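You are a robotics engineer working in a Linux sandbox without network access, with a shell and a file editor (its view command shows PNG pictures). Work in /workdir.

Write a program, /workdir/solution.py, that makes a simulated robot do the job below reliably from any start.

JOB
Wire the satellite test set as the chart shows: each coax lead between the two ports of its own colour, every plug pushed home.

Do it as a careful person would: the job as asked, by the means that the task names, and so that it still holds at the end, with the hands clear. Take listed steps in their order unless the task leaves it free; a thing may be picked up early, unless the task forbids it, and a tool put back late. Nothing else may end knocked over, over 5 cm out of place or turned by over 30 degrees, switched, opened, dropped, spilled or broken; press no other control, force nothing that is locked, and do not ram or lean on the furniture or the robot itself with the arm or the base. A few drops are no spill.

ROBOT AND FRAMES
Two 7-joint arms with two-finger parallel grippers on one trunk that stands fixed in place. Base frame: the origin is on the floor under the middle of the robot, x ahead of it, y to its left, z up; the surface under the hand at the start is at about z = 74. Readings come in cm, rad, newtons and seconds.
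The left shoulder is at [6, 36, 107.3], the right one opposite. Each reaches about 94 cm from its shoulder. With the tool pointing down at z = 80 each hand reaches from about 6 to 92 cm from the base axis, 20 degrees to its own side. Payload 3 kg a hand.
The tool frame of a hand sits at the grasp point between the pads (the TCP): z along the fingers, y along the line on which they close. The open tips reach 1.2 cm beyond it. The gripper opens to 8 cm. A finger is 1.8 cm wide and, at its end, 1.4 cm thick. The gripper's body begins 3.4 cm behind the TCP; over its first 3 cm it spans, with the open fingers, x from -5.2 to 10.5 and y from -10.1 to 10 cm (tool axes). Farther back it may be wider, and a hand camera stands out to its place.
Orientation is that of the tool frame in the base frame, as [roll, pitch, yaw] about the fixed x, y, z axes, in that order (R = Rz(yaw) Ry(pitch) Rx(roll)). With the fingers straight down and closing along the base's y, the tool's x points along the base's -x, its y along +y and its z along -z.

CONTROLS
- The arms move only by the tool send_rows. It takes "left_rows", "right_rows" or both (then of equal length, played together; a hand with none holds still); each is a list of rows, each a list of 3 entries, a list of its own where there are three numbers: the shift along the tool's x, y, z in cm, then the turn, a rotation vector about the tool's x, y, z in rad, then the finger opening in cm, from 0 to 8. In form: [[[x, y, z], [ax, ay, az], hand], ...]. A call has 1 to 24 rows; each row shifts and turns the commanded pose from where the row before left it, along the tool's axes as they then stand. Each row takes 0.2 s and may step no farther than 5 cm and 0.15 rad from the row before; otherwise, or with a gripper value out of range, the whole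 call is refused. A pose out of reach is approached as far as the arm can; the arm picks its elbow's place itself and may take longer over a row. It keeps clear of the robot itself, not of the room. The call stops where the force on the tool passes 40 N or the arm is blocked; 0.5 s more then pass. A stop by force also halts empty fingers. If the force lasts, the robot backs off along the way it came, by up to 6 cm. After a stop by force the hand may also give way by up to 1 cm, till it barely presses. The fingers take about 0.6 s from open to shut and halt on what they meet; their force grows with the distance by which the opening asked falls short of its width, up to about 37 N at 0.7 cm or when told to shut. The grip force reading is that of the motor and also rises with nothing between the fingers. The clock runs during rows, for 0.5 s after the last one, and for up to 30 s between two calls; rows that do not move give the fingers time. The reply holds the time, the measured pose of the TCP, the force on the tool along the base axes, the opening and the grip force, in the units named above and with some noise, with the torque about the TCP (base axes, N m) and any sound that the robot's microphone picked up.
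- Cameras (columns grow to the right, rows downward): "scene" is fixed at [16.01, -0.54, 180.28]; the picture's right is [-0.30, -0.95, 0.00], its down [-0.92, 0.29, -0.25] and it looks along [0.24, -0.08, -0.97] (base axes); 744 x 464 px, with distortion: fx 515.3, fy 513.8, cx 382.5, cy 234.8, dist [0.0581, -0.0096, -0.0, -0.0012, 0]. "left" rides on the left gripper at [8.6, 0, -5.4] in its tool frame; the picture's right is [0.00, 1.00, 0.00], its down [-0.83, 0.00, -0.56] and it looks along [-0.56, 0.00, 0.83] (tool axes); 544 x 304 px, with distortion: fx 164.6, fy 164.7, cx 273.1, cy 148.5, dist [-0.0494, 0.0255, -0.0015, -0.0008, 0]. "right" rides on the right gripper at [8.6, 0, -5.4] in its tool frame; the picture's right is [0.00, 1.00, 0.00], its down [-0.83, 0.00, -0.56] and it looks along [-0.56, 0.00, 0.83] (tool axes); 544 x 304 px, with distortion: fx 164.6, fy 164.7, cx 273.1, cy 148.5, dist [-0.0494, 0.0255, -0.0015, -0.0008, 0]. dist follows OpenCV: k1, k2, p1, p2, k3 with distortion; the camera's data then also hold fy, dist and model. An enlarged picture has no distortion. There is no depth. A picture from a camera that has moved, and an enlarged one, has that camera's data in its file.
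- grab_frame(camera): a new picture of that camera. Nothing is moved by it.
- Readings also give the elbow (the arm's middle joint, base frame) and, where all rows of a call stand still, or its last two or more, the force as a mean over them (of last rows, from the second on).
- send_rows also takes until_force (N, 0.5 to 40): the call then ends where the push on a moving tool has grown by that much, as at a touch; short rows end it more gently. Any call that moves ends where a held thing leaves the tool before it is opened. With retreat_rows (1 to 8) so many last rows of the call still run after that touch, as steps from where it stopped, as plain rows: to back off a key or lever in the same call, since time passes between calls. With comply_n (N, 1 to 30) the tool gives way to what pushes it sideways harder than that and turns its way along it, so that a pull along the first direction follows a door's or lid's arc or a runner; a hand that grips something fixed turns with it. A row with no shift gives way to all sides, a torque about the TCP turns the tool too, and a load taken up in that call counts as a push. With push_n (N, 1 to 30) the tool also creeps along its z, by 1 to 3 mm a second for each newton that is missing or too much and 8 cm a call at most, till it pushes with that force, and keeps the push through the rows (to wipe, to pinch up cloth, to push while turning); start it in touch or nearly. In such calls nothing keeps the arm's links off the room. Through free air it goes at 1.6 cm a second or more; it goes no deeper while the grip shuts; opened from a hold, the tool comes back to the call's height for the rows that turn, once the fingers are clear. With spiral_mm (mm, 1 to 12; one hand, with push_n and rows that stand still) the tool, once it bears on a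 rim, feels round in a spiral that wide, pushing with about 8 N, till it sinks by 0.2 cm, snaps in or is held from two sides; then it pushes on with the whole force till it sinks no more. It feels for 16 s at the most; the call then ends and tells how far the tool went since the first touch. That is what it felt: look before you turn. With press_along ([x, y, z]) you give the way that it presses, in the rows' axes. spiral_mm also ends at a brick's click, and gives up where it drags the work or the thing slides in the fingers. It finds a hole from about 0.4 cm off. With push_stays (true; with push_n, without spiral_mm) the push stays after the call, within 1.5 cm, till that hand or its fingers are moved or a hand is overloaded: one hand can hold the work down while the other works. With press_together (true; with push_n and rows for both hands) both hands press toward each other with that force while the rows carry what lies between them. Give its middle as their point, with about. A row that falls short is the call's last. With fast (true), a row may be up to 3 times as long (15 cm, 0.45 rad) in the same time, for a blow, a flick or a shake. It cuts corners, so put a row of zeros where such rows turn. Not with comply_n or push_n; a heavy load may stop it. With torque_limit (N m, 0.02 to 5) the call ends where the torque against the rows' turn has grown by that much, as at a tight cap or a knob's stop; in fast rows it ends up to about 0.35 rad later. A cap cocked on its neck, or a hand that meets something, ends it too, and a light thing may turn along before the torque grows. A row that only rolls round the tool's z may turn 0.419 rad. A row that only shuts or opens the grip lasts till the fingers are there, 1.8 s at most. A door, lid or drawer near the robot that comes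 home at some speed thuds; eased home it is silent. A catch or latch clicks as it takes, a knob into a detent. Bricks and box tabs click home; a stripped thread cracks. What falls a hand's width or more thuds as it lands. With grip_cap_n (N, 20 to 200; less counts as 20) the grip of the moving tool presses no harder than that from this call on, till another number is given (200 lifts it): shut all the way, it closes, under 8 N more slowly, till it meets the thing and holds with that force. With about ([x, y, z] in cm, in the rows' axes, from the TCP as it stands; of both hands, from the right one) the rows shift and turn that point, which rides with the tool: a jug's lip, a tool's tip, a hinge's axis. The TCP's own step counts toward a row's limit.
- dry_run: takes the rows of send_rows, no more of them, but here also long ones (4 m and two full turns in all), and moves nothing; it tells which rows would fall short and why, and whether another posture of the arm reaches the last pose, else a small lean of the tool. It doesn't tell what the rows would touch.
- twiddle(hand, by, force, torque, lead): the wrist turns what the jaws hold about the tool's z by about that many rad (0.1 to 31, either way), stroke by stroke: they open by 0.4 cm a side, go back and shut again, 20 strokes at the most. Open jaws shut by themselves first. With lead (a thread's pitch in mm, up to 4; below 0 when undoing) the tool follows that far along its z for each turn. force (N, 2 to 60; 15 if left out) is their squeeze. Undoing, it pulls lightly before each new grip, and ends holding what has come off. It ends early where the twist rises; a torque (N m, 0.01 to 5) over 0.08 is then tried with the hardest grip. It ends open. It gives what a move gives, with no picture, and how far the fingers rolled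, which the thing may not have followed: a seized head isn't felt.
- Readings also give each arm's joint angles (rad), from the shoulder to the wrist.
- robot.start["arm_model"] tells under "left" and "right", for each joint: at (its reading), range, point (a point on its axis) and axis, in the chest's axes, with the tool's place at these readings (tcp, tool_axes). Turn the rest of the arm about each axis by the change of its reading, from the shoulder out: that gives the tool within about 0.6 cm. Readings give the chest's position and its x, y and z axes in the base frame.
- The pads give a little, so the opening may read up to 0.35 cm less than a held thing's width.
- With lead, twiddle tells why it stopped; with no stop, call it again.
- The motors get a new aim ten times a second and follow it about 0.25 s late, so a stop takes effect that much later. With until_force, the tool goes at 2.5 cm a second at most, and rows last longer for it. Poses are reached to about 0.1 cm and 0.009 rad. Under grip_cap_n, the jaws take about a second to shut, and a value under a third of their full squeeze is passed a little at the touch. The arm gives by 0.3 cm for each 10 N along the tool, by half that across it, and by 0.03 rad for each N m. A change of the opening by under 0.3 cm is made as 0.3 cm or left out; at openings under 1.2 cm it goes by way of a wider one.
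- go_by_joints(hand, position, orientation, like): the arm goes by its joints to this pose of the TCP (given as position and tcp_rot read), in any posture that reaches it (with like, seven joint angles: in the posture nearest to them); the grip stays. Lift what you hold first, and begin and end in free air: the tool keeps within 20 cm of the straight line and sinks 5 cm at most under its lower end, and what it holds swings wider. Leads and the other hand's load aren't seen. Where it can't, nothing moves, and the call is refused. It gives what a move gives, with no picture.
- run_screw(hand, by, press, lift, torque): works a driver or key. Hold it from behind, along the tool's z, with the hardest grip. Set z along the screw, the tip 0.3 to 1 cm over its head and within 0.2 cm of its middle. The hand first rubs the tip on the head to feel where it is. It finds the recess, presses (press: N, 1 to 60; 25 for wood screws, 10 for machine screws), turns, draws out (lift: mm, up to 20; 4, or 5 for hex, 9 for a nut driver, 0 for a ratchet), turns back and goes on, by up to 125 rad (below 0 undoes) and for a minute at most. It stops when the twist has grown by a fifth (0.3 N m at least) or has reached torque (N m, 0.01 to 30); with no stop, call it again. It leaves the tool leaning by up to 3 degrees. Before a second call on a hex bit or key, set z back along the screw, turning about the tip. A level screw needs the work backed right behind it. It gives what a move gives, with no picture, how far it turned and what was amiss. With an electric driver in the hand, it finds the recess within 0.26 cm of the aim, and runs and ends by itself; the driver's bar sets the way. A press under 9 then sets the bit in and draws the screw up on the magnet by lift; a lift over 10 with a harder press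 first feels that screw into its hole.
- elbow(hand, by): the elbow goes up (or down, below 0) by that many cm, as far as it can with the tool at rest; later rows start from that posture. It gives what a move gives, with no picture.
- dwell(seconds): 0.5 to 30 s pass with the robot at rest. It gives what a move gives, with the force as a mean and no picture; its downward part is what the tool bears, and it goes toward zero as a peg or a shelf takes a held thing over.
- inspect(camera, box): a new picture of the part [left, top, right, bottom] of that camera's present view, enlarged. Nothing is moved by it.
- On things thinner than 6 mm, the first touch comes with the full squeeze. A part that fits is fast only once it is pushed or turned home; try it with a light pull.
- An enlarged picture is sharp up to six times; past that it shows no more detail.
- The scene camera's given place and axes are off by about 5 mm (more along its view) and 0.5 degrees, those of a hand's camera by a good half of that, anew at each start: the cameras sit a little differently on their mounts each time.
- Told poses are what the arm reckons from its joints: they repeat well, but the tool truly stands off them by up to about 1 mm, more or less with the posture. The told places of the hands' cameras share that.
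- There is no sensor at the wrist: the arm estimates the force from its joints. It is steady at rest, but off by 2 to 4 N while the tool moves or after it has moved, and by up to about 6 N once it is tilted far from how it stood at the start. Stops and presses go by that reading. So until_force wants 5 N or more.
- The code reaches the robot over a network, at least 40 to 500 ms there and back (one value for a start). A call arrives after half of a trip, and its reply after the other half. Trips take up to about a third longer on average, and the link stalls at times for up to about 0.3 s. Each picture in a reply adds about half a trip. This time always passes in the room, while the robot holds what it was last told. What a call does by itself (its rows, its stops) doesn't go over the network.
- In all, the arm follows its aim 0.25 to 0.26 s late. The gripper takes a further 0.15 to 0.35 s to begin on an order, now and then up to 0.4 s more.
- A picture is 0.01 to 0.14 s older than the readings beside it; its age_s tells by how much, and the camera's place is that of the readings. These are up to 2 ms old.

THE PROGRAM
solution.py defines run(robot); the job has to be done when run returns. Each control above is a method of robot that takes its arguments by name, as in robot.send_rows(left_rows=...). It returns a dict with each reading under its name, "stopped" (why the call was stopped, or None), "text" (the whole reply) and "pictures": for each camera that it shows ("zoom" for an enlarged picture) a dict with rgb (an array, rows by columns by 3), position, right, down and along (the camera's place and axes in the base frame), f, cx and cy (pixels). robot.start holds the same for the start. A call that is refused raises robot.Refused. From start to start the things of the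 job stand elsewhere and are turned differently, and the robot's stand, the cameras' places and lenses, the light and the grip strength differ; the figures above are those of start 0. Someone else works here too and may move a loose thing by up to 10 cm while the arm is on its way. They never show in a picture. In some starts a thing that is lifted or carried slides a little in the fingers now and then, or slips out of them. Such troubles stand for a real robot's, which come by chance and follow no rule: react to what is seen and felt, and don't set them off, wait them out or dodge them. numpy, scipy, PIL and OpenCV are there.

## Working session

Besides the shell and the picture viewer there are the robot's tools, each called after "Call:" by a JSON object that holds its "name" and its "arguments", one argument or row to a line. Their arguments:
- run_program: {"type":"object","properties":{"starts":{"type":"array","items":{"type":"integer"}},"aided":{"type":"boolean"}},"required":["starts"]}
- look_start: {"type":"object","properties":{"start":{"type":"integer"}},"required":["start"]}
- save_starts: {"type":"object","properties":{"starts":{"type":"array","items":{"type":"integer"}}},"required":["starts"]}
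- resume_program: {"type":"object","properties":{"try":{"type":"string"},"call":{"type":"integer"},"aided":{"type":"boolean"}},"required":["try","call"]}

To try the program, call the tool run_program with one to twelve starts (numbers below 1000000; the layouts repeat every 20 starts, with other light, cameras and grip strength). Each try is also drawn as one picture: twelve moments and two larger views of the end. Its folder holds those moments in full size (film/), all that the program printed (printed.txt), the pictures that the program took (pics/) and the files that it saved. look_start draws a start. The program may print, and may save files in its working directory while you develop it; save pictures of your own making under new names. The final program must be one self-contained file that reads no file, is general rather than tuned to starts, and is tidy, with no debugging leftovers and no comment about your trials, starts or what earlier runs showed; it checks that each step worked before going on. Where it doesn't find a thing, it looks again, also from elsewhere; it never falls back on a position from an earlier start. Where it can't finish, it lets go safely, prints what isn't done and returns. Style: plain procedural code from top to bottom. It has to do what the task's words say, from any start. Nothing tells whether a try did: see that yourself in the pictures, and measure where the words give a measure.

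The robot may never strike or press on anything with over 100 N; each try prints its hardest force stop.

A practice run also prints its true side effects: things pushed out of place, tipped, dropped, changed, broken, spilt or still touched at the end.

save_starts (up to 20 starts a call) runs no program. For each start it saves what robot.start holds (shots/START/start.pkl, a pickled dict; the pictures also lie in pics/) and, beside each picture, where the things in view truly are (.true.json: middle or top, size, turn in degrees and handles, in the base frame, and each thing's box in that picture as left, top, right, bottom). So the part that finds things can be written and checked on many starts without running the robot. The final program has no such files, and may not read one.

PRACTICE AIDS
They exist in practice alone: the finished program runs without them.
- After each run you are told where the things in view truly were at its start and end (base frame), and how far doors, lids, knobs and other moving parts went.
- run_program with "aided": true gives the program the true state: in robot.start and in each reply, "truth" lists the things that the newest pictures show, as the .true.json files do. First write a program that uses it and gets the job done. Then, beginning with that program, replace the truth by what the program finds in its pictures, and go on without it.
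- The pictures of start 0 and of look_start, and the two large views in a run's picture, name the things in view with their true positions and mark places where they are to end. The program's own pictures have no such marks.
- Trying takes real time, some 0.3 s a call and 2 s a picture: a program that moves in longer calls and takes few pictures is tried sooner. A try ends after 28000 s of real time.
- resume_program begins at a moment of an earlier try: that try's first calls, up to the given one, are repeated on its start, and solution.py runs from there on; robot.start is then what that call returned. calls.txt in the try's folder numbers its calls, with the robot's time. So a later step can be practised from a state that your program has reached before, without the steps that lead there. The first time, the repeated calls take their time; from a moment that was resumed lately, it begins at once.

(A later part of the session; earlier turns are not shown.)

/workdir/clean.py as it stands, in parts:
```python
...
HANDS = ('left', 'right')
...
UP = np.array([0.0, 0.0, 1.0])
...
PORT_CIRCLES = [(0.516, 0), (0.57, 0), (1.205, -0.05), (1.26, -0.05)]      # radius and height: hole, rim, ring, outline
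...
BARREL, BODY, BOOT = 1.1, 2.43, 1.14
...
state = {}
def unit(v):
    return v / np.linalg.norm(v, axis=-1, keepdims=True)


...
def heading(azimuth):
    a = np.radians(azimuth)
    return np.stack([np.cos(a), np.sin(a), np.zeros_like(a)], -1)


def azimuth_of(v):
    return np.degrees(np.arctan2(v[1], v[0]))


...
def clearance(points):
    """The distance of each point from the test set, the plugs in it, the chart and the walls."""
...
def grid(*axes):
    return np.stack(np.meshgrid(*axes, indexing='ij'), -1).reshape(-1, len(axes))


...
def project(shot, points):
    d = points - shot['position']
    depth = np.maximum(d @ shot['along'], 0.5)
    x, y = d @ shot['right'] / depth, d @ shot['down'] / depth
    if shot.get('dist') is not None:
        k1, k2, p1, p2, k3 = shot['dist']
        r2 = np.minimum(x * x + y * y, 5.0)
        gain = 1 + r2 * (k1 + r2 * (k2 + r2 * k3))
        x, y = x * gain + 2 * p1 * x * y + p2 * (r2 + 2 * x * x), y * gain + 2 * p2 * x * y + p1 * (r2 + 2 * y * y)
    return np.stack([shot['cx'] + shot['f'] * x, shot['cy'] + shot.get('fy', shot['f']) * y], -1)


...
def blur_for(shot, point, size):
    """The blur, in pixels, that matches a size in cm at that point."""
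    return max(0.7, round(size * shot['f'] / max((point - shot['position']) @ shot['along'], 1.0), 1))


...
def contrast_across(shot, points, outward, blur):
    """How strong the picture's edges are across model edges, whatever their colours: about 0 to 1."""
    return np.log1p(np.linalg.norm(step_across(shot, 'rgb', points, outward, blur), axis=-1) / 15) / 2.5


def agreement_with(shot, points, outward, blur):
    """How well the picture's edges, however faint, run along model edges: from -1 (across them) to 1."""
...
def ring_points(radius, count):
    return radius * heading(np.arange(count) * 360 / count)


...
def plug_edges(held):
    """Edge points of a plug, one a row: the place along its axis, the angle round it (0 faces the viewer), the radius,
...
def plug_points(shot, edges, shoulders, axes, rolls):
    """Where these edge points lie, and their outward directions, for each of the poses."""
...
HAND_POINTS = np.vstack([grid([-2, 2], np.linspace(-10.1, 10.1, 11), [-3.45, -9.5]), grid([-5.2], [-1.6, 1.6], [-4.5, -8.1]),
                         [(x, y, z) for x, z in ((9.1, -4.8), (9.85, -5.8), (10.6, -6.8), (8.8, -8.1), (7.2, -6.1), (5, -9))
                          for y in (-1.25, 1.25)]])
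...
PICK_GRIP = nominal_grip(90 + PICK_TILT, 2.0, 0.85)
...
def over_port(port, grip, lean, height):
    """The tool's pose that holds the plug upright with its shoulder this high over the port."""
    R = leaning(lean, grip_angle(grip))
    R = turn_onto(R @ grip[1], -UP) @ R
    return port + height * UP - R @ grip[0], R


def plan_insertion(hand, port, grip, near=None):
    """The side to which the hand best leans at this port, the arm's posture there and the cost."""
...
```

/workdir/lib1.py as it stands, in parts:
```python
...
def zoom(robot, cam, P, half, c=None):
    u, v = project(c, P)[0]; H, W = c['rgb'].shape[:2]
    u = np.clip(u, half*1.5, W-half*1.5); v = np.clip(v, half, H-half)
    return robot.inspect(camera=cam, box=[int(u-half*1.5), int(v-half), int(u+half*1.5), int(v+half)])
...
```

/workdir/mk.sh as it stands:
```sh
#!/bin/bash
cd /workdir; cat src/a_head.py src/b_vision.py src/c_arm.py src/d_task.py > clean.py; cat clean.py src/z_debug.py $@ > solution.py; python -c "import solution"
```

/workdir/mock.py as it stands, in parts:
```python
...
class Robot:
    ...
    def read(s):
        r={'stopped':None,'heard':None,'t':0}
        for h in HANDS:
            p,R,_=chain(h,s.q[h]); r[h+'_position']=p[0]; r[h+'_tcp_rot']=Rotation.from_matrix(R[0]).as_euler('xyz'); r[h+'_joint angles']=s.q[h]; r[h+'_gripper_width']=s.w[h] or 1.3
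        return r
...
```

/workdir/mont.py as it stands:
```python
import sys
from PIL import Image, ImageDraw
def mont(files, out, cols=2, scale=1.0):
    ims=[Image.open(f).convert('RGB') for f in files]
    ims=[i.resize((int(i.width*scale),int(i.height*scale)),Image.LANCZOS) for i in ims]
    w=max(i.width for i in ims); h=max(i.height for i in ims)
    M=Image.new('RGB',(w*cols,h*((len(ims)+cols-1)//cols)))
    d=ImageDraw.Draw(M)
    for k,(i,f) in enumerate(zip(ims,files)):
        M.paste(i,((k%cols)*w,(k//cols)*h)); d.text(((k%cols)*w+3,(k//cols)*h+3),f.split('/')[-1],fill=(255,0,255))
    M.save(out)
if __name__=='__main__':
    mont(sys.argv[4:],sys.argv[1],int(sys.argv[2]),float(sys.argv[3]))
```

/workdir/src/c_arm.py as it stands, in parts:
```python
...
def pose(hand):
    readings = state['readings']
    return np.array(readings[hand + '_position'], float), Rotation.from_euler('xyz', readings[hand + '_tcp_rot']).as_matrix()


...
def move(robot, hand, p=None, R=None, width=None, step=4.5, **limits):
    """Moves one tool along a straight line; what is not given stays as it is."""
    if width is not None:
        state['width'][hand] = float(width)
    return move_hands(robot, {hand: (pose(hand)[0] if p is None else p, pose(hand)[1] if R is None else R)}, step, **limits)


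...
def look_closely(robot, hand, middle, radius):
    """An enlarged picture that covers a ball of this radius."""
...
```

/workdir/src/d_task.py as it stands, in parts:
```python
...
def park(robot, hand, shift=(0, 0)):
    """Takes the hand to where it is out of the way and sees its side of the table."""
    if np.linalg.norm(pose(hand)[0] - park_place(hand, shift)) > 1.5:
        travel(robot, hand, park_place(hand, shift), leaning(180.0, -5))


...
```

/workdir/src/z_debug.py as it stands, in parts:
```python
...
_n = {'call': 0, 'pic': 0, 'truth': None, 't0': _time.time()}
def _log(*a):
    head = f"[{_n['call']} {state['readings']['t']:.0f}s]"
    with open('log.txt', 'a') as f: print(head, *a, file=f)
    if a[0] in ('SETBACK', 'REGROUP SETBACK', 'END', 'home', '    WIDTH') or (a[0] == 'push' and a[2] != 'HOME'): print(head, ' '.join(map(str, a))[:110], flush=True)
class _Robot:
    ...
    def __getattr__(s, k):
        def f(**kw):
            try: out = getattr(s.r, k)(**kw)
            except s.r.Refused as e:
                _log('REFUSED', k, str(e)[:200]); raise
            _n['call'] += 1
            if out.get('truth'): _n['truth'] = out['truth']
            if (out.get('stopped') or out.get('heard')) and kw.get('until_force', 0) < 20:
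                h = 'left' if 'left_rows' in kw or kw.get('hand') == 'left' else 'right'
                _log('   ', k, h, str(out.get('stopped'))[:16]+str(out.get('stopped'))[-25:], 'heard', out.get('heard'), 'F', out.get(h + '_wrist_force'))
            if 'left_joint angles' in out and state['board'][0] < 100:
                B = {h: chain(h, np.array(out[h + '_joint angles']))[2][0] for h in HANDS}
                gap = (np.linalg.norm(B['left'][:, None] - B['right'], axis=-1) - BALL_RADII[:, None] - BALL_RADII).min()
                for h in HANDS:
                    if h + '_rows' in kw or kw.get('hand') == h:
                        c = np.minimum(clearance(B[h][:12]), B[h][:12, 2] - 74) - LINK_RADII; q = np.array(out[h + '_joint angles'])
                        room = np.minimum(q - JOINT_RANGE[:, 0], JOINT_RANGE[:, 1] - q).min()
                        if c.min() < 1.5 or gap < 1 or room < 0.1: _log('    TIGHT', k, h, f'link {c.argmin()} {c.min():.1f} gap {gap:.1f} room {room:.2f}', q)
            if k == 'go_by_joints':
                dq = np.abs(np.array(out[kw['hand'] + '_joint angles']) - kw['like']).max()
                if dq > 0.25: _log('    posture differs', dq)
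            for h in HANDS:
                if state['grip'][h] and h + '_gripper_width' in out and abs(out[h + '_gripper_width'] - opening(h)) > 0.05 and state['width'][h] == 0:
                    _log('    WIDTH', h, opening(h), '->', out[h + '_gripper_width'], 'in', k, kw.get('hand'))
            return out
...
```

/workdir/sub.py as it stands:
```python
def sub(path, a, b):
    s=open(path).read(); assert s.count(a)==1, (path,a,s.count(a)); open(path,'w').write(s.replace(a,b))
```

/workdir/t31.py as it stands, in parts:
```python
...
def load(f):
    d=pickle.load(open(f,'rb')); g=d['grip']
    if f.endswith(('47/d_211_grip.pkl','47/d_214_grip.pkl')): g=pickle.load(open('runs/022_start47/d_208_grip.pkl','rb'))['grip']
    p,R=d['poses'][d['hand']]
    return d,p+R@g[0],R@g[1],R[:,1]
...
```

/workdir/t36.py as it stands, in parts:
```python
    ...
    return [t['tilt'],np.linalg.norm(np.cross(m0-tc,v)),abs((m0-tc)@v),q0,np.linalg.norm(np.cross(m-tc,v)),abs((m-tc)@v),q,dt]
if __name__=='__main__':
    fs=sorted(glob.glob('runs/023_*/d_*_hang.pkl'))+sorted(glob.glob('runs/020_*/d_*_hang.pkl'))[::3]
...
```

```bash
cd /workdir && grep -v -E "hang |found|lying|plan pick" runs/028_start51/log.txt | cut -c1-200 | sed -n 3,70p; for s in 45 46 52 48 49; do grep -E "push right HOME" runs/028_start$s/log.txt | cut -c1-150; done
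```

```text
[4 2s] board [46.7  -0.23 -0.17] chart [ 67.93  -3.12 -13.72]
[15 23s] picked yellow [('right', 1.3)]
[22 42s] SETBACK yellow injected
[31 63s] SETBACK yellow injected
[43 89s] laid down right
[52 106s] picked yellow [('right', 1.3)]
[62 134s] tri [ 48.6  -30.11 102.51] tilt 36.1 az 68 
[63 137s] kink 225.0 -31.952647644990336 -> 156.95264764499035
[71 157s] tri [ 47.76 -31.06 102.34] tilt 36.1 az 2 
[76 168s] grip left angle 44.6 side -0.1 behind 2.06 beside 0.63 y -0.00 w 1.35 roll -11 q 0.54 tilt 0.5 az -61 
[77 168s] grip right angle 46.1 side 0.0 behind 1.79 beside 0.66 y -0.03 w 1.3 roll -2 q 0.53 tilt 0.8 az -128 
[79 173s] port [54.76 -9.09 77.78] off [0.29 0.51 0.08] q 0.69
[80 173s] grip right angle 46.8 side 0.1 behind 1.78 beside 0.68 y -0.02 w 1.3 roll -3 q 0.55 tilt 0.7 az -145 
[88 189s] port [44.57 11.14 80.19] off [ 0.17  0.11 -0.01] q 0.72
[89 189s] grip left angle 44.6 side -0.2 behind 2.10 beside 0.64 y 0.03 w 1.33 roll -9 q 0.63 tilt 0.5 az -165 
[104 221s] picked red [('left', 1.3)]
[110 239s] SETBACK red injected
[119 263s] SETBACK red injected
[131 292s] laid down left
[140 309s] picked red [('left', 1.3)]
[150 336s] tri [ 49.1   29.53 102.34] tilt 28.9 az -49 
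[156 349s] grip left angle 46.9 side 0.1 behind 1.94 beside 0.80 y 0.02 w 1.3 roll 0 q 0.58 tilt 1.9 az 110 
[157 349s] grip right angle 55.2 side -0.1 behind 1.64 beside 1.26 y -0.03 w 1.29 roll 1 q 0.59 tilt 10.4 az -133 
[157 349s] SETBACK red the plug in the right hand could not be pushed home
[172 383s] tri [ 48.31  31.26 102.19] tilt 6.9 az -60 
[176 391s] grip left angle 42.8 side 0.4 behind 1.96 beside 0.85 y -0.02 w 1.29 roll 0 q 0.65 tilt 2.2 az -54 
[177 391s] grip right angle 60.0 side -0.8 behind 2.28 beside 0.68 y -0.00 w 1.3 roll -17 q 0.59 tilt 14.8 az -133 
[177 391s] SETBACK red the plug in the right hand could not be pushed home
[192 424s] tri [ 47.87  30.61 101.88] tilt 21.1 az -95 
[193 427s] kink 120.0 -340.16480630046397 -> 200.16480630046397
[201 446s] tri [ 47.33  30.63 101.97] tilt 25.5 az -21 
[207 458s] grip left angle 42.7 side 0.6 behind 1.98 beside 0.79 y 0.02 w 1.29 roll 0 q 0.56 tilt 2.5 az -60 
[208 458s] grip right angle 44.4 side -0.3 behind 2.16 beside 0.74 y -0.01 w 1.29 roll -3 q 0.65 tilt 0.5 az 8 
[211 465s] port [54.74 -1.96 77.78] off [0.25 0.44 0.08] q 0.68
[212 465s] grip right angle 44.5 side -0.5 behind 2.17 beside 0.67 y -0.01 w 1.29 roll -3 q 0.64 tilt 0.1 az -82 
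[220 482s] port [48.2  11.18 80.16] off [ 0.19  0.16 -0.04] q 0.73
[221 482s] grip left angle 43.3 side 0.3 behind 1.99 beside 0.81 y -0.04 w 1.29 roll 0 q 0.66 tilt 0.7 az 154 
[228 495s] seated [54.63 -9.31 77.78]
[229 495s] seated [44.49 11.3  80.19]
[230 495s] seated [54.63 -2.09 77.78]
[231 495s] seated [48.11 11.4  80.16]
[231 495s] home 4 real 1370 Fri Dec 25 17:38:22 2026
[55 124s] push right HOME lean 245.0 shoulder-aim [ 0.01 -0.08 -0.02] ahead/aside of found [0.26 0.05] F [-2.4, 0.1, 2.6]
[119 266s] push right HOME lean 220.0 shoulder-aim [-0.04 -0.04  0.22] ahead/aside of found [ 0.25 -0.  ] F [-2.9, -0.2, 6.7]
[77 185s] push right HOME lean 235.0 shoulder-aim [-0.01  0.04 -0.  ] ahead/aside of found [ 0.17 -0.03] F [2.5, -1.9, 1.3]
[138 339s] push right HOME lean 225.0 shoulder-aim [-0.04  0.02  0.19] ahead/aside of found [ 0.21 -0.04] F [2.0, -1.7, 0.5]
[57 142s] push right HOME lean 250.0 shoulder-aim [ 0.03 -0.01 -0.04] ahead/aside of found [0.37 0.03] F [0.9, -0.2, 2.8]
[135 328s] push right HOME lean 225.0 shoulder-aim [-0.04 -0.04  0.16] ahead/aside of found [ 0.25 -0.  ] F [2.6, -0.2, 4.3]
[80 171s] push right HOME lean 240.0 shoulder-aim [-0.08 -0.    0.04] ahead/aside of found [ 0.23 -0.07] F [-1.5, -0.3, -0.1]
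[166 366s] push right HOME lean 225.0 shoulder-aim [-0.06  0.03  0.1 ] ahead/aside of found [ 0.21 -0.07] F [0.7, -0.4, 4.7]
[55 128s] push right HOME lean 255.0 shoulder-aim [-0.03 -0.09 -0.05] ahead/aside of found [ 0.28 -0.  ] F [-2.7, -1.6, -1.3]
[125 290s] push right HOME lean 225.0 shoulder-aim [-0.04 -0.03  0.08] ahead/aside of found [ 0.24 -0.01] F [0.3, -0.4, 3.6]
```

```bash
cd /workdir && awk -F'[][ ]' '$2>=88 && $2<=104' runs/028_start51/log.txt | cut -c1-200; awk -F'[][ ]' '$2>=205' runs/028_start51/log.txt | cut -c1-200; ls runs/028_start51/pics | tail -12; python mont.py v/m.png 3 0.9 $(ls runs/028_start51/pics/*zoom.png | tail -6)
```

```text
[88 189s] port [44.57 11.14 80.19] off [ 0.17  0.11 -0.01] q 0.72
[89 189s] grip left angle 44.6 side -0.2 behind 2.10 beside 0.64 y 0.03 w 1.33 roll -9 q 0.63 tilt 0.5 az -165 
[91 196s] push left HOME lean 105.0 shoulder-aim [-0.03 -0.02 -0.01] ahead/aside of found [0.18 0.03] F [-0.7, -0.3, 5.3]
[98 203s] found red [([42.5, 26.0, 74.7], -82, 0.66), ([47.2, 26.7, 74.7], -82, 0.63)]
[98 203s] plan pick left [47.21 26.7  74.69] -50.0 lean -94 at [47.02 28.68 75.54] width 3.1999999999999997
[100 215s] lying [47.21 26.79 74.69] -82
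[104 221s] picked red [('left', 1.3)]
[207 458s] grip left angle 42.7 side 0.6 behind 1.98 beside 0.79 y 0.02 w 1.29 roll 0 q 0.56 tilt 2.5 az -60 
[208 458s] grip right angle 44.4 side -0.3 behind 2.16 beside 0.74 y -0.01 w 1.29 roll -3 q 0.65 tilt 0.5 az 8 
[208 458s] REFUSED go_by_joints it found no way there; nothing moved
[211 465s] port [54.74 -1.96 77.78] off [0.25 0.44 0.08] q 0.68
[212 465s] grip right angle 44.5 side -0.5 behind 2.17 beside 0.67 y -0.01 w 1.29 roll -3 q 0.64 tilt 0.1 az -82 
[214 471s] push right HOME lean 225.0 shoulder-aim [0.02 0.   0.08] ahead/aside of found [0.17 0.01] F [-1.2, 1.2, 3.0]
[220 482s] port [48.2  11.18 80.16] off [ 0.19  0.16 -0.04] q 0.73
[221 482s] grip left angle 43.3 side 0.3 behind 1.99 beside 0.81 y -0.04 w 1.29 roll 0 q 0.66 tilt 0.7 az 154 
[223 488s] push left HOME lean 110.0 shoulder-aim [-0.02  0.05 -0.01] ahead/aside of found [0.24 0.01] F [-0.8, -1.4, 3.6]
[228 495s] seated [54.63 -9.31 77.78]
[229 495s] seated [44.49 11.3  80.19]
[230 495s] seated [54.63 -2.09 77.78]
[231 495s] seated [48.11 11.4  80.16]
[231 495s] home 4 real 1370 Fri Dec 25 17:38:22 2026
264_zoom.json
264_zoom.png
265_zoom.json
265_zoom.png
272_zoom.json
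272_zoom.png
273_zoom.json
273_zoom.png
274_zoom.json
274_zoom.png
275_zoom.json
275_zoom.png
```

View /workdir/v/m.png

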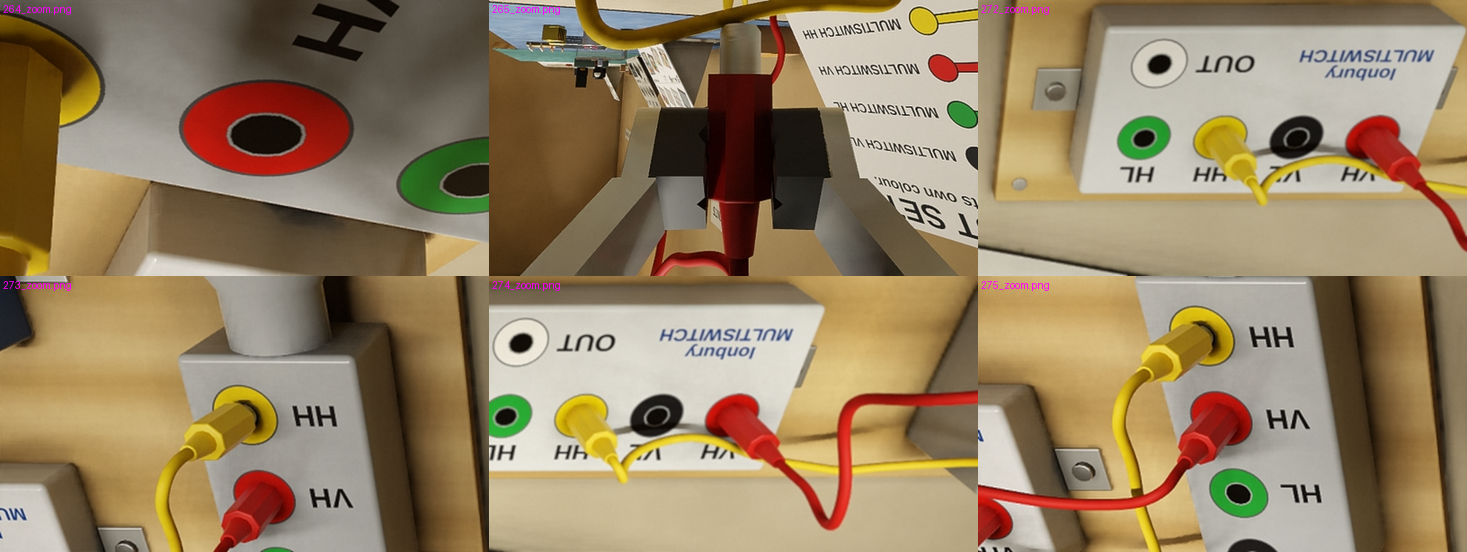

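```bash
cd /workdir && ls runs/028_start51/pics | grep png | tr '\n' ' '; echo; python - <<'E'
import json,glob,numpy as np,cv2
from clean import *
port=np.array([44.57,11.14,80.19]); ims=[]
for f in sorted(glob.glob('runs/028_start51/pics/*.json')):
    if 'scene' in f or 'true' in f: continue
    n=int(f.split('/')[-1][:3])
    if n<110 or n>266: continue
    d=json.load(open(f)); shot={k:np.array(v) if isinstance(v,list) else v for k,v in d.items()}
    if 'position' not in shot: print(d.keys()); break
    u=project(shot,port+1.0*UP); dist=np.linalg.norm(port-shot['position'])
    im=cv2.imread(f.replace('.json','.png'))
    if 10<u[0]<534 and 10<u[1]<294 and dist<40 and (port-shot['position'])@shot['along']>3:
        r=int(3*shot['f']/dist)+2
        c=cv2.getRectSubPix(im,(2*r,2*r),tuple(map(float,u))); c=cv2.resize(c,(200,200),interpolation=cv2.INTER_CUBIC)
        cv2.putText(c,f.split('/')[-1][:8],(2,14),0,0.5,(255,0,255),1); ims.append(c)
print(len(ims))
ims=ims[:35]; ims+= [np.zeros_like(ims[0])]*(-len(ims)%7)
cv2.imwrite('v/m.png',np.vstack([np.hstack(ims[i:i+7]) for i in range(0,len(ims),7)]))
E
```

```text
000_left.png 000_right.png 000_scene.png 003_left.png 004_right.png 008_left.png 009_right.png 010_zoom.png 013_zoom.png 029_zoom.png 041_zoom.png 058_left.png 060_right.png 061_zoom.png 065_zoom.png 078_zoom.png 081_zoom.png 083_zoom.png 089_zoom.png 092_zoom.png 094_zoom.png 100_zoom.png 101_zoom.png 104_zoom.png 105_zoom.png 114_zoom.png 115_zoom.png 123_left.png 125_right.png 126_zoom.png 129_zoom.png 140_zoom.png 151_zoom.png 166_left.png 167_right.png 168_zoom.png 170_zoom.png 182_zoom.png 184_zoom.png 186_zoom.png 193_zoom.png 194_zoom.png 206_zoom.png 208_zoom.png 211_zoom.png 215_zoom.png 216_zoom.png 228_zoom.png 230_zoom.png 232_zoom.png 238_zoom.png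 240_zoom.png 242_zoom.png 249_zoom.png 250_zoom.png 254_zoom.png 255_zoom.png 264_zoom.png 265_zoom.png 272_zoom.png 273_zoom.png 274_zoom.png 275_zoom.png 
4
```

View /workdir/v/m.png

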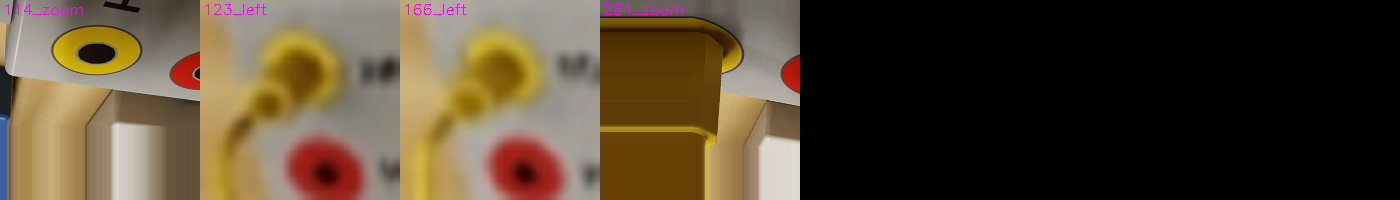

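```bash
cd /workdir && grep -h -i "pop" runs/028*/log.txt runs/02[267]*/log.txt | cut -c1-160 | head; cat > t38.py <<'E'
import json,glob,re,pickle,numpy as np,cv2
D=[]
for run in sorted(glob.glob('runs/02[2678]_start*')):
    L=[l for l in open(run+'/log.txt') if re.search(r'\] (seated|OPEN) ',l)]
    if not L or len(L)>10: continue
    last=int(re.match(r'\[(\d+)',L[-1]).group(1)); end=int(re.match(r'\[(\d+)',open(run+'/log.txt').readlines()[-1]).group(1))
    if last!=end: continue
    F=sorted(glob.glob(run+'/pics/*zoom.json'))[-len(L):]
    order=['red','black','yellow','green','white'] if run[5:8] in('022','026') else ['yellow','red']
    if len(L)!=2*len(order): continue
    for i,(l,f) in enumerate(zip(L,F)):
        d=json.load(open(f)); shot={k:np.array(v) if isinstance(v,list) else v for k,v in d.items()}
        shot['rgb']=cv2.imread(f.replace('.json','.png'))[...,::-1].copy()
        port=np.array([float(v) for v in re.search(r'(seated|OPEN) \[(.*?)\]',l).group(2).split()])
        D.append((run[5:]+f'_{i}',order[i//2],shot,port))
print(len(D)); pickle.dump(D,open('seated.pkl','wb'))
E
python t38.py
```

```text
[51 94s]     send_rows right NoneNone heard pop F [-1.4, 0.0, -0.1]
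[146 282s]     send_rows right NoneNone heard pop F [-1.2, 2.3, 0.0]
[51 99s]     send_rows right NoneNone heard pop F [-1.3, -1.3, 0.0]
[134 291s]     send_rows right NoneNone heard pop F [0.4, -1.3, -0.8]
232
```

```bash
cd /workdir && cat > t39.py <<'E'
import pickle,sys,time,numpy as np,cv2
from clean import *
D=pickle.load(open('seated.pkl','rb'))
def standing_height(shot, port):
    blur = blur_for(shot, port, 0.03)
    rays, steps = ring_points(1.0, 36), np.arange(-0.7, 0.71, 0.025)
    rays = rays[rays @ unit((shot['position'] - port) * [1, 1, 0]) > -0.6]
    centres = port + grid(steps, steps, [0])
    radius, height = PORT_CIRCLES[-1]
    ring = contrast_across(shot, centres[:, None] + radius * rays + height * UP, rays, blur).mean(1)
    centre = centres[ring.argmax()]
    edges = plug_edges(False)
    edges = edges[(edges[:, 0] <= 0) & (edges[:, 0] >= -BODY - BOOT)]
    tries = grid(np.arange(-0.3, 1.3, 0.05), np.linspace(-0.1, 0.1, 5), np.linspace(-0.1, 0.1, 5), np.arange(-20, 25, 9.0))
    axes = unit(tries[:, 1:3] @ np.eye(3)[:2] * np.clip(tries[:, :1], 0, 1) - UP)
    points = plug_points(shot, edges, centre - tries[:, :1] * axes, axes, tries[:, 3])
    match = agreement_with(shot, *points, blur) + contrast_across(shot, *points, blur)
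    ends = edges[:, 4] != 0
    score = match[:, ends].mean(1) + match[:, ~ends].mean(1)
    i = score.argmax()
    return tries[i, 0], score[i], centre, points[0][i], score[tries[:,0]<0.25].max()
if __name__=='__main__':
    R=[]; t=time.time()
    for n,c,shot,port in D:
        r=standing_height(shot,port); R.append(r)
    print(time.time()-t)
    H=np.array([r[0] for r in R]); Q=np.array([r[1] for r in R])
    print(np.percentile(H,[0,1,10,50,90,99,100]),np.percentile(Q,[0,1,10,50,90]))
    ims=[]
    for (n,c,shot,port),r in zip(D,R):
        if abs(r[0])>0.16 or r[1]<1.0:
            print(n,c,round(r[0],2),round(r[1],2),round(r[4],2),(r[2]-port).round(2))
            im=shot['rgb'].copy()
            for u in project(shot,np.vstack([r[3],r[2]+ring_points(1.26,24)])): cv2.circle(im,tuple(int(v) for v in u.round()),1,(0,255,255),-1)
            u=project(shot,port+1.2*UP); c_=cv2.getRectSubPix(im,(200,200),tuple(map(float,u)))[...,::-1].copy(); cv2.putText(c_,n,(2,14),0,0.5,(255,0,255),1); ims.append(c_)
    ims=ims[:21]; ims+= [np.zeros_like(ims[0])]*(-len(ims)%7)
    cv2.imwrite('v/m.png',np.vstack([np.hstack(ims[i:i+7]) for i in range(0,len(ims),7)]))
E
OMP_NUM_THREADS=1 python t39.py | head -50
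```

```text
48.63964009284973
[-3.00000000e-01 -2.84500000e-01 -1.50000000e-01 -5.55111512e-17
  3.50000000e-01  1.23450000e+00  1.25000000e+00] [0.80492018 0.87614387 1.15028513 1.42445066 1.68680453]
022_start42_0 red 1.25 1.08 0.9 [-0.05 -0.22  0.  ]
022_start42_3 black 0.25 1.2 1.2 [ 0.4  -0.32  0.  ]
022_start43_0 red 0.25 1.46 1.46 [0.45 0.7  0.  ]
022_start43_4 yellow 0.85 1.37 1.27 [0.4  0.55 0.  ]
022_start43_8 white -0.1 0.93 0.93 [0.4 0.5 0. ]
022_start44_0 red 0.25 1.39 1.39 [-0.05  0.38  0.  ]
022_start44_2 black 0.25 1.34 1.34 [0.08 0.38 0.  ]
022_start44_4 yellow 0.5 1.3 1.19 [-0.03  0.25  0.  ]
022_start44_8 white -0.2 1.39 1.39 [0.05 0.35 0.  ]
022_start45_2 black 0.4 1.13 1.1 [-0.17 -0.57  0.  ]
022_start46_3 black 0.25 1.22 1.22 [0.03 0.05 0.  ]
022_start48_0 red 1.25 1.27 1.17 [ 0.02 -0.65  0.  ]
022_start48_2 black 0.4 1.42 1.22 [ 0.15 -0.5   0.  ]
022_start49_2 black 0.4 1.24 1.23 [0.38 0.23 0.  ]
022_start51_2 black 0.1 0.95 0.95 [-0.08  0.35  0.  ]
022_start51_8 white -0.25 1.02 1.02 [-0.05  0.4   0.  ]
022_start52_4 yellow 0.6 1.3 1.25 [-0.2   0.18  0.  ]
026_start50_0 red 1.2 1.11 1.0 [-0.2  -0.02  0.  ]
026_start50_3 black 0.3 0.99 0.99 [ 0.12 -0.25  0.  ]
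026_start50_6 green 0.25 1.51 1.51 [-0.23 -0.02  0.  ]
026_start53_4 yellow 0.35 1.27 1.27 [ 0.1  -0.07  0.  ]
026_start54_2 black 0.45 1.69 1.49 [0.15 0.08 0.  ]
026_start54_4 yellow 0.2 1.16 1.16 [0.3  0.08 0.  ]
026_start54_6 green 0.2 1.34 1.34 [ 0.12 -0.22  0.  ]
026_start54_8 white -0.25 1.19 1.19 [0.45 0.18 0.  ]
026_start54_9 white -0.2 1.63 1.63 [ 0.1 -0.6  0. ]
026_start55_0 red 1.1 1.33 1.29 [-0.03 -0.12  0.  ]
026_start55_2 black 0.95 1.3 1.28 [-0.03 -0.1   0.  ]
026_start57_1 red 0.4 1.55 1.49 [-0.25  0.    0.  ]
026_start57_4 yellow 0.35 1.19 1.15 [-0.17  0.28  0.  ]
026_start57_6 green 0.2 1.35 1.35 [-0.2   0.28  0.  ]
026_start58_2 black 0.2 1.59 1.59 [ 0.3  -0.27  0.  ]
026_start67_0 red 0.4 1.56 1.53 [-0.1  0.2  0. ]
026_start67_2 black 0.35 1.38 1.35 [-0.05  0.2   0.  ]
026_start67_4 yellow 0.3 1.55 1.55 [-0.12  0.15  0.  ]
026_start67_8 white -0.2 1.55 1.55 [-0.08  0.2   0.  ]
026_start70_0 red 1.25 1.08 1.08 [0.35 0.05 0.  ]
026_start70_4 yellow 0.7 1.17 1.12 [ 0.33 -0.12  0.  ]
026_start70_6 green 0.4 1.4 1.36 [ 0.33 -0.22  0.  ]
026_start70_8 white -0.2 1.38 1.38 [ 0.4  -0.05  0.  ]
027_start48_0 yellow -0.2 1.22 1.22 [ 0.08 -0.47  0.  ]
027_start48_1 yellow -0.3 0.84 0.84 [ 0.15 -0.6   0.  ]
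028_start41_0 yellow -0.2 1.34 1.34 [ 0.2 -0.1  0. ]
028_start41_1 yellow 0.8 0.85 0.8 [-0.3  -0.07  0.  ]
028_start41_2 red 0.35 1.33 1.23 [ 0.27 -0.07  0.  ]
028_start42_0 yellow -0.2 1.34 1.34 [-0.25 -0.15  0.  ]
028_start42_1 yellow -0.2 0.8 0.8 [ 0.18 -0.35  0.  ]
```

View /workdir/v/m.png

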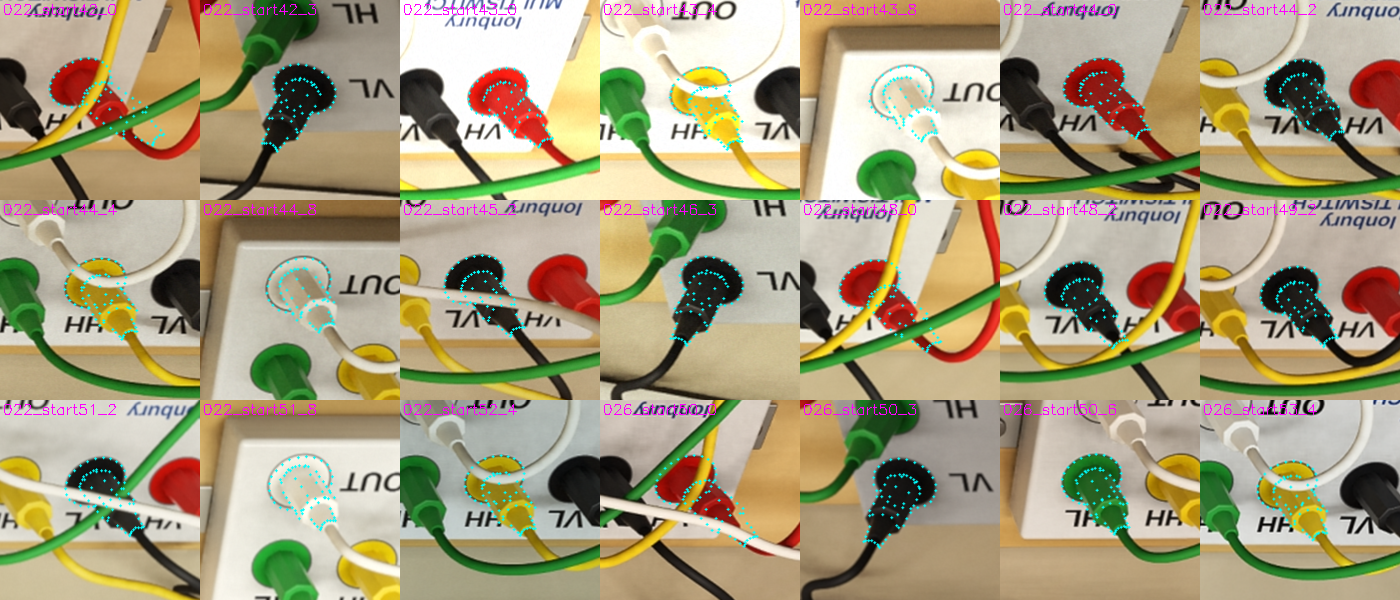

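```bash
cd /workdir && python - <<'E'
from sub import sub
sub('src/z_debug.py',"            if (out.get('stopped') or out.get('heard')) and kw.get('until_force', 0) < 20:","            if 'pop' in str(out.get('heard')) or 'now the measured' in str(out.get('stopped')): _log('END', 'event', k, out.get('heard'), str(out.get('stopped'))[:70])\n            if (out.get('stopped') or out.get('heard')) and kw.get('until_force', 0) < 20:")
E
cat > /tmp/z_x.py <<'E'

def _run(robot):
    st, pairs = _pickle.load(open('/workdir/runs/028_start51/s_177.pkl', 'rb'))
    state.clear(); state.update(st); state['readings'] = dict(robot.start); _n['call'] = 222; _n['pairs'] = pairs
    state['grip']['right'] = None; state['width'] = {'left': 0.0, 'right': 2.4}
    p, R = pose('left')
    reply = move(robot, 'left', p - 2.7 * UP, R, step=0.2, until_force=26); print(reply['heard'], reply['text'][:900])
    def see():
        robot.inspect(camera='left', box=[100, 0, 444, 192])
    see()
    state['grip']['left'] = None
    for a in (dict(width=2.4), dict(p=pose('left')[0] - 0.5 * R[:, 2] + 2.5 * UP, step=1.0), dict(p=pose('left')[0] - 6 * R[:, 2] + 12 * UP)):
        reply = move(robot, 'left', **a); print(reply.get('heard'), reply['left_wrist_force']); see()
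    park(robot, 'left'); look_closely(robot, 'left', np.array([44.5, 11.3, 80.2]), 3)
E
ls runs/028_start51/s_*; sed -n 220,228p runs/028_start51/calls.txt; ./mk.sh /tmp/z_x.py
```

```text
runs/028_start51/s_004.pkl
runs/028_start51/s_026.pkl
runs/028_start51/s_043.pkl
runs/028_start51/s_095.pkl
runs/028_start51/s_114.pkl
runs/028_start51/s_131.pkl
runs/028_start51/s_162.pkl
runs/028_start51/s_182.pkl
220 481.6 s inspect
221 482.4 s inspect
222 484.4 s send_rows
223 487.6 s send_rows
224 488.6 s send_rows
225 489.7 s send_rows
226 491.1 s send_rows
227 494.6 s go_by_joints
228 494.7 s inspect
```

```bash
cd /workdir && sed -i 's/s_177/s_182/' /tmp/z_x.py && ./mk.sh /tmp/z_x.py
```

```text
(no output)
```

Call:
{"name": "resume_program", "arguments": {
  "try": "028_start51",
  "call": 222
}}

```text
start 51: the program crashed; ended at 485 s after 1 calls; force stops 1, the hardest at 44 N; side effects: sat red lead a is still touched; picture: runs/029_start51/film.png
truly, at the start (base frame, cm): black coax lead middle [54.8, 37.3, 74.3]; black coax plug middle [57.2, 26.4, 74.7], turned 25.0 degrees; black coax plug middle [61.5, 28.4, 74.7], turned 25.0 degrees; green coax lead middle [33.9, 35.0, 74.3]; green coax plug middle [30.0, 24.5, 74.7], turned -8.0 degrees; green coax plug middle [34.7, 23.9, 74.7], turned -8.0 degrees; red coax lead middle [43.2, 38.5, 74.3]; red coax plug middle [42.4, 27.4, 74.7], turned 9.0 degrees; red coax plug middle [47.1, 28.1, 74.7], turned 9.0 degrees; yellow coax lead middle [50.5, -35.1, 74.4]; yellow coax plug middle [51.7, -24.1, 74.7], turned -16.0 degrees; yellow coax plug middle [56.3, -25.6, 74.7], turned -20.0 degrees; white coax lead middle [44.7, -37.7, 74.4]; white coax plug middle [38.1, -28.6, 74.7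], turned 23.0 degrees; white coax plug middle [42.6, -26.8, 74.7], turned 23.0 degrees; wiring chart middle [77.5, -5.1, 87.3], turned -103.0 degrees
truly, at the end (base frame, cm): black coax lead middle [54.9, 37.3, 74.3]; black coax plug middle [57.2, 26.4, 74.7], turned 24.0 degrees; black coax plug middle [61.5, 28.4, 74.7], turned 25.0 degrees; green coax lead middle [33.9, 35.0, 74.3]; green coax plug middle [30.0, 24.5, 74.7], turned -8.0 degrees; green coax plug middle [34.7, 23.9, 74.7], turned -8.0 degrees; red coax lead middle [46.4, 5.1, 80.3]; red coax plug middle [48.2, 11.4, 82.5], turned -47.0 degrees; red coax plug middle [55.2, -4.1, 78.5], turned 10.0 degrees; yellow coax lead middle [48.6, -0.6, 78.5]; yellow coax plug middle [54.7, -9.3, 79.1], turned -139.0 degrees; yellow coax plug middle [54.0, 5.6, 76.1], turned -147.0 degrees; white coax lead middle [46.4, -38.2, 74.3]; white coax plug middle [39.3, -28.7, 74.7], turned 26.0 degrees; white coax plug middle [44.6, -28.0, 74.7], turned 29.0 degrees; wiring chart middle [77.5, -5.1, 87.3], turned -103.0 degrees
Traceback (most recent call last):
  File "solution.py", line 1476, in run
    try: _run(_Robot(robot))
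         ~~~~^^^^^^^^^^^^^^^
  File "solution.py", line 1485, in _run
    reply = move(robot, 'left', p - 2.7 * UP, R, step=0.2, until_force=26); print(reply['heard'], reply['text'][:900])
                                                                                  ~~~~~^^^^^^^^^
KeyError: 'heard'
```

```bash
cd /workdir && cat > t40.py <<'E'
import pickle,sys,time,numpy as np,cv2
from clean import *
D=pickle.load(open('seated.pkl','rb'))
def front_rim(shot, port):
    blur = blur_for(shot, port, 0.03)
    facing = azimuth_of(shot['position'] - port)
    steps = np.arange(-0.8, 0.81, 0.025)
    rays = heading(facing + np.arange(-120, 121, 10.0))
    centres = port + grid(steps, steps, [0])
    radius, height = PORT_CIRCLES[-1]
    ring = (contrast_across(shot, centres[:, None] + radius * rays + height * UP, rays, blur)+agreement_with(shot, centres[:, None] + radius * rays + height * UP, rays, blur)).mean(1)
    centre = centres[ring.argmax()]
    rays = heading(facing + np.arange(-70, 71, 10.0))
    pts = centre + np.arange(0.48, 0.62, 0.02)[:, None, None] * rays
    a = agreement_with(shot, pts, rays, blur).mean(1); c = contrast_across(shot, pts, rays, blur).mean(1)
    return a.max(), c.max(), centre, pts[a.argmax()]
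if __name__=='__main__':
    R=[front_rim(shot,port) for n,c,shot,port in D]
    A=np.array([r[0] for r in R]); print(np.percentile(A,[0,10,50,90,99,100]))
    ims=[]
    for i in np.argsort(-A)[:14]:
        n,c,shot,port=D[i]; r=R[i]
        print(n,c,round(r[0],2),round(r[1],2),(r[2]-port).round(2))
        im=cv2.resize(shot['rgb'],None,fx=2,fy=2,interpolation=cv2.INTER_CUBIC)
        for u in project(shot,np.vstack([r[3][::2],r[2]+ring_points(1.26,12)-.05*UP])): cv2.circle(im,tuple(int(v) for v in (2*u+.5).round()),1,(0,255,255),-1)
        u=2*project(shot,r[2]+0.3*UP); c_=cv2.getRectSubPix(im,(200,200),tuple(map(float,u)))[...,::-1].copy(); cv2.putText(c_,n,(2,14),0,0.5,(255,0,255),1); ims.append(c_)
    cv2.imwrite('v/m.png',np.vstack([np.hstack(ims[i:i+7]) for i in range(0,len(ims),7)]))
E
OMP_NUM_THREADS=1 python t40.py | head -50
```

```text
[-0.11880343  0.07627998  0.37507902  0.56999735  0.72801382  0.89644312]
028_start51_1 yellow 0.9 0.65 [-0.4  -0.28  0.  ]
028_start46_2 red 0.78 0.34 [ 0.   -0.25  0.  ]
028_start45_2 red 0.74 0.37 [-0.05 -0.47  0.  ]
027_start48_0 yellow 0.7 0.15 [ 0.08 -0.47  0.  ]
028_start41_2 red 0.65 0.2 [ 0.27 -0.07  0.  ]
026_start58_6 green 0.64 0.15 [ 0.3  -0.25  0.  ]
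022_start45_6 green 0.63 0.19 [-0.22 -0.42  0.  ]
028_start46_1 yellow 0.63 0.11 [-0.02  0.1   0.  ]
028_start52_2 red 0.62 0.43 [-0.1   0.28  0.  ]
022_start46_6 green 0.62 0.16 [-0.08 -0.25  0.  ]
028_start46_0 yellow 0.62 0.15 [-0.05 -0.3   0.  ]
028_start50_1 yellow 0.62 0.14 [ 0.12 -0.2   0.  ]
026_start58_5 yellow 0.61 0.12 [-0.17 -0.15  0.  ]
026_start58_7 green 0.6 0.11 [-0.15 -0.12  0.  ]
```

View /workdir/v/m.png

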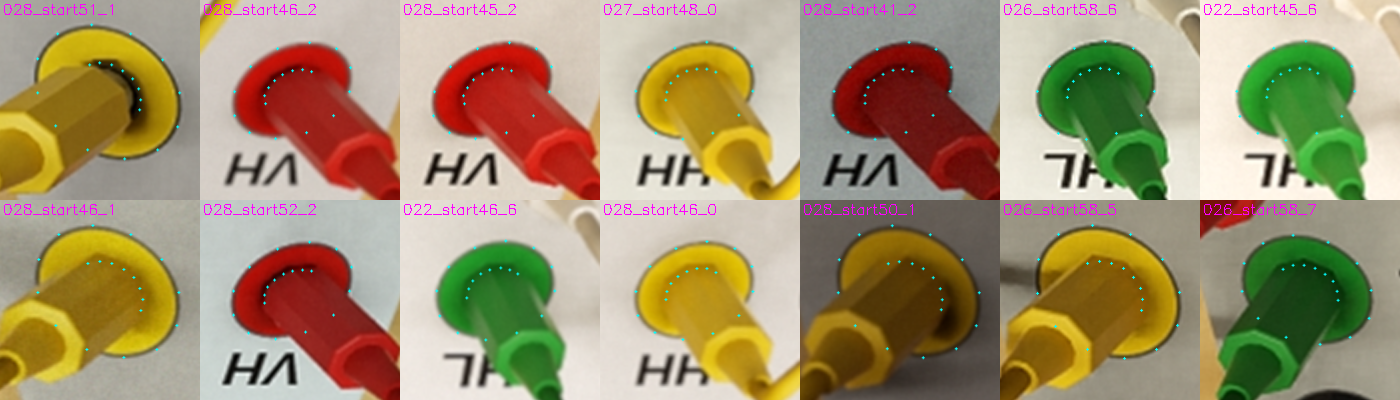

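```bash
cd /workdir && python - <<'E'
s=open('t40.py').read()
s=s.replace("a = agreement_with(shot, pts, rays, blur).mean(1); c = contrast_across(shot, pts, rays, blur).mean(1)","c = contrast_across(shot, pts, rays, blur); a = (agreement_with(shot, pts, rays, blur)*c).mean(1); c=c.mean(1)")
open('t40.py','w').write(s)
E
OMP_NUM_THREADS=1 python t40.py | head -12
```

```text
[-0.04602999  0.02162208  0.06091993  0.0972684   0.28097176  0.56937004]
028_start51_1 yellow 0.57 0.65 [-0.4  -0.28  0.  ]
028_start52_2 red 0.29 0.43 [-0.1   0.28  0.  ]
028_start45_2 red 0.28 0.37 [-0.05 -0.47  0.  ]
026_start58_2 black 0.27 0.53 [ 0.33 -0.27  0.  ]
028_start46_2 red 0.27 0.34 [ 0.   -0.25  0.  ]
028_start43_2 red 0.22 0.48 [0.47 0.7  0.  ]
026_start67_4 yellow 0.19 0.46 [-0.1   0.15  0.  ]
028_start48_2 red 0.18 0.31 [ 0.05 -0.62  0.  ]
022_start42_4 yellow 0.16 0.41 [-0.25 -0.17  0.  ]
022_start49_4 yellow 0.15 0.45 [0.18 0.15 0.  ]
022_start48_4 yellow 0.15 0.5 [ 0.   -0.52  0.  ]
```

```bash
cd /workdir && cat > t41.py <<'E'
import pickle,glob,numpy as np
from clean import *
for run in ('026_start50','026_start53','026_start58'):
    st,pairs=pickle.load(open(sorted(glob.glob(f'runs/{run}/s_*.pkl'))[0],'rb')); state.update(st)
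    for c in pairs:
        out=[]
        for h in HANDS:
            state['home']={(k,g):pairs[k][g] for k in pairs for g in HANDS if (k,g)!=(c,h)}
            lean,q,cost=plan_insertion(h,pairs[c][h],PICK_GRIP)
            p,R=over_port(pairs[c][h],PICK_GRIP,lean,0)
            out.append((h,lean,round(float(cost),1),round(float(clearance(p+HAND_POINTS@R.T).min()),2)))
        print(run,c,out)
E
OMP_NUM_THREADS=1 python t41.py
```

```text
026_start50 red [('left', np.float64(110.0), 0.4, 2.26), ('right', np.float64(225.0), 2.0, 0.34)]
026_start50 black [('left', np.float64(100.0), 0.4, 2.06), ('right', np.float64(240.0), 1.7, 0.53)]
026_start50 yellow [('left', np.float64(110.0), 0.5, 2.26), ('right', np.float64(230.0), 1.9, 0.35)]
026_start50 green [('left', np.float64(105.0), 0.4, 1.97), ('right', np.float64(245.0), 0.4, 1.99)]
026_start50 white [('left', np.float64(120.0), 1.1, 1.68), ('right', np.float64(235.0), 0.6, 2.96)]
026_start53 red [('left', np.float64(110.0), 0.4, 2.26), ('right', np.float64(225.0), 1.9, 0.34)]
026_start53 black [('left', np.float64(100.0), 0.4, 2.06), ('right', np.float64(240.0), 1.3, 0.53)]
026_start53 yellow [('left', np.float64(110.0), 0.5, 2.26), ('right', np.float64(235.0), 1.7, 0.29)]
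026_start53 green [('left', np.float64(105.0), 0.4, 1.97), ('right', np.float64(240.0), 0.3, 1.68)]
026_start53 white [('left', np.float64(120.0), 0.7, 1.68), ('right', np.float64(240.0), 0.2, 2.96)]
026_start58 red [('left', np.float64(120.0), 0.1, 1.97), ('right', np.float64(225.0), 1.5, 0.31)]
026_start58 black [('left', np.float64(100.0), 0.3, 2.11), ('right', np.float64(240.0), 1.3, 0.51)]
026_start58 yellow [('left', np.float64(120.0), 0.1, 2.26), ('right', np.float64(235.0), 1.6, 0.3)]
026_start58 green [('left', np.float64(105.0), 0.2, 2.0), ('right', np.float64(240.0), 0.2, 1.66)]
026_start58 white [('left', np.float64(120.0), 0.6, 1.63), ('right', np.float64(240.0), 0.3, 2.96)]
```

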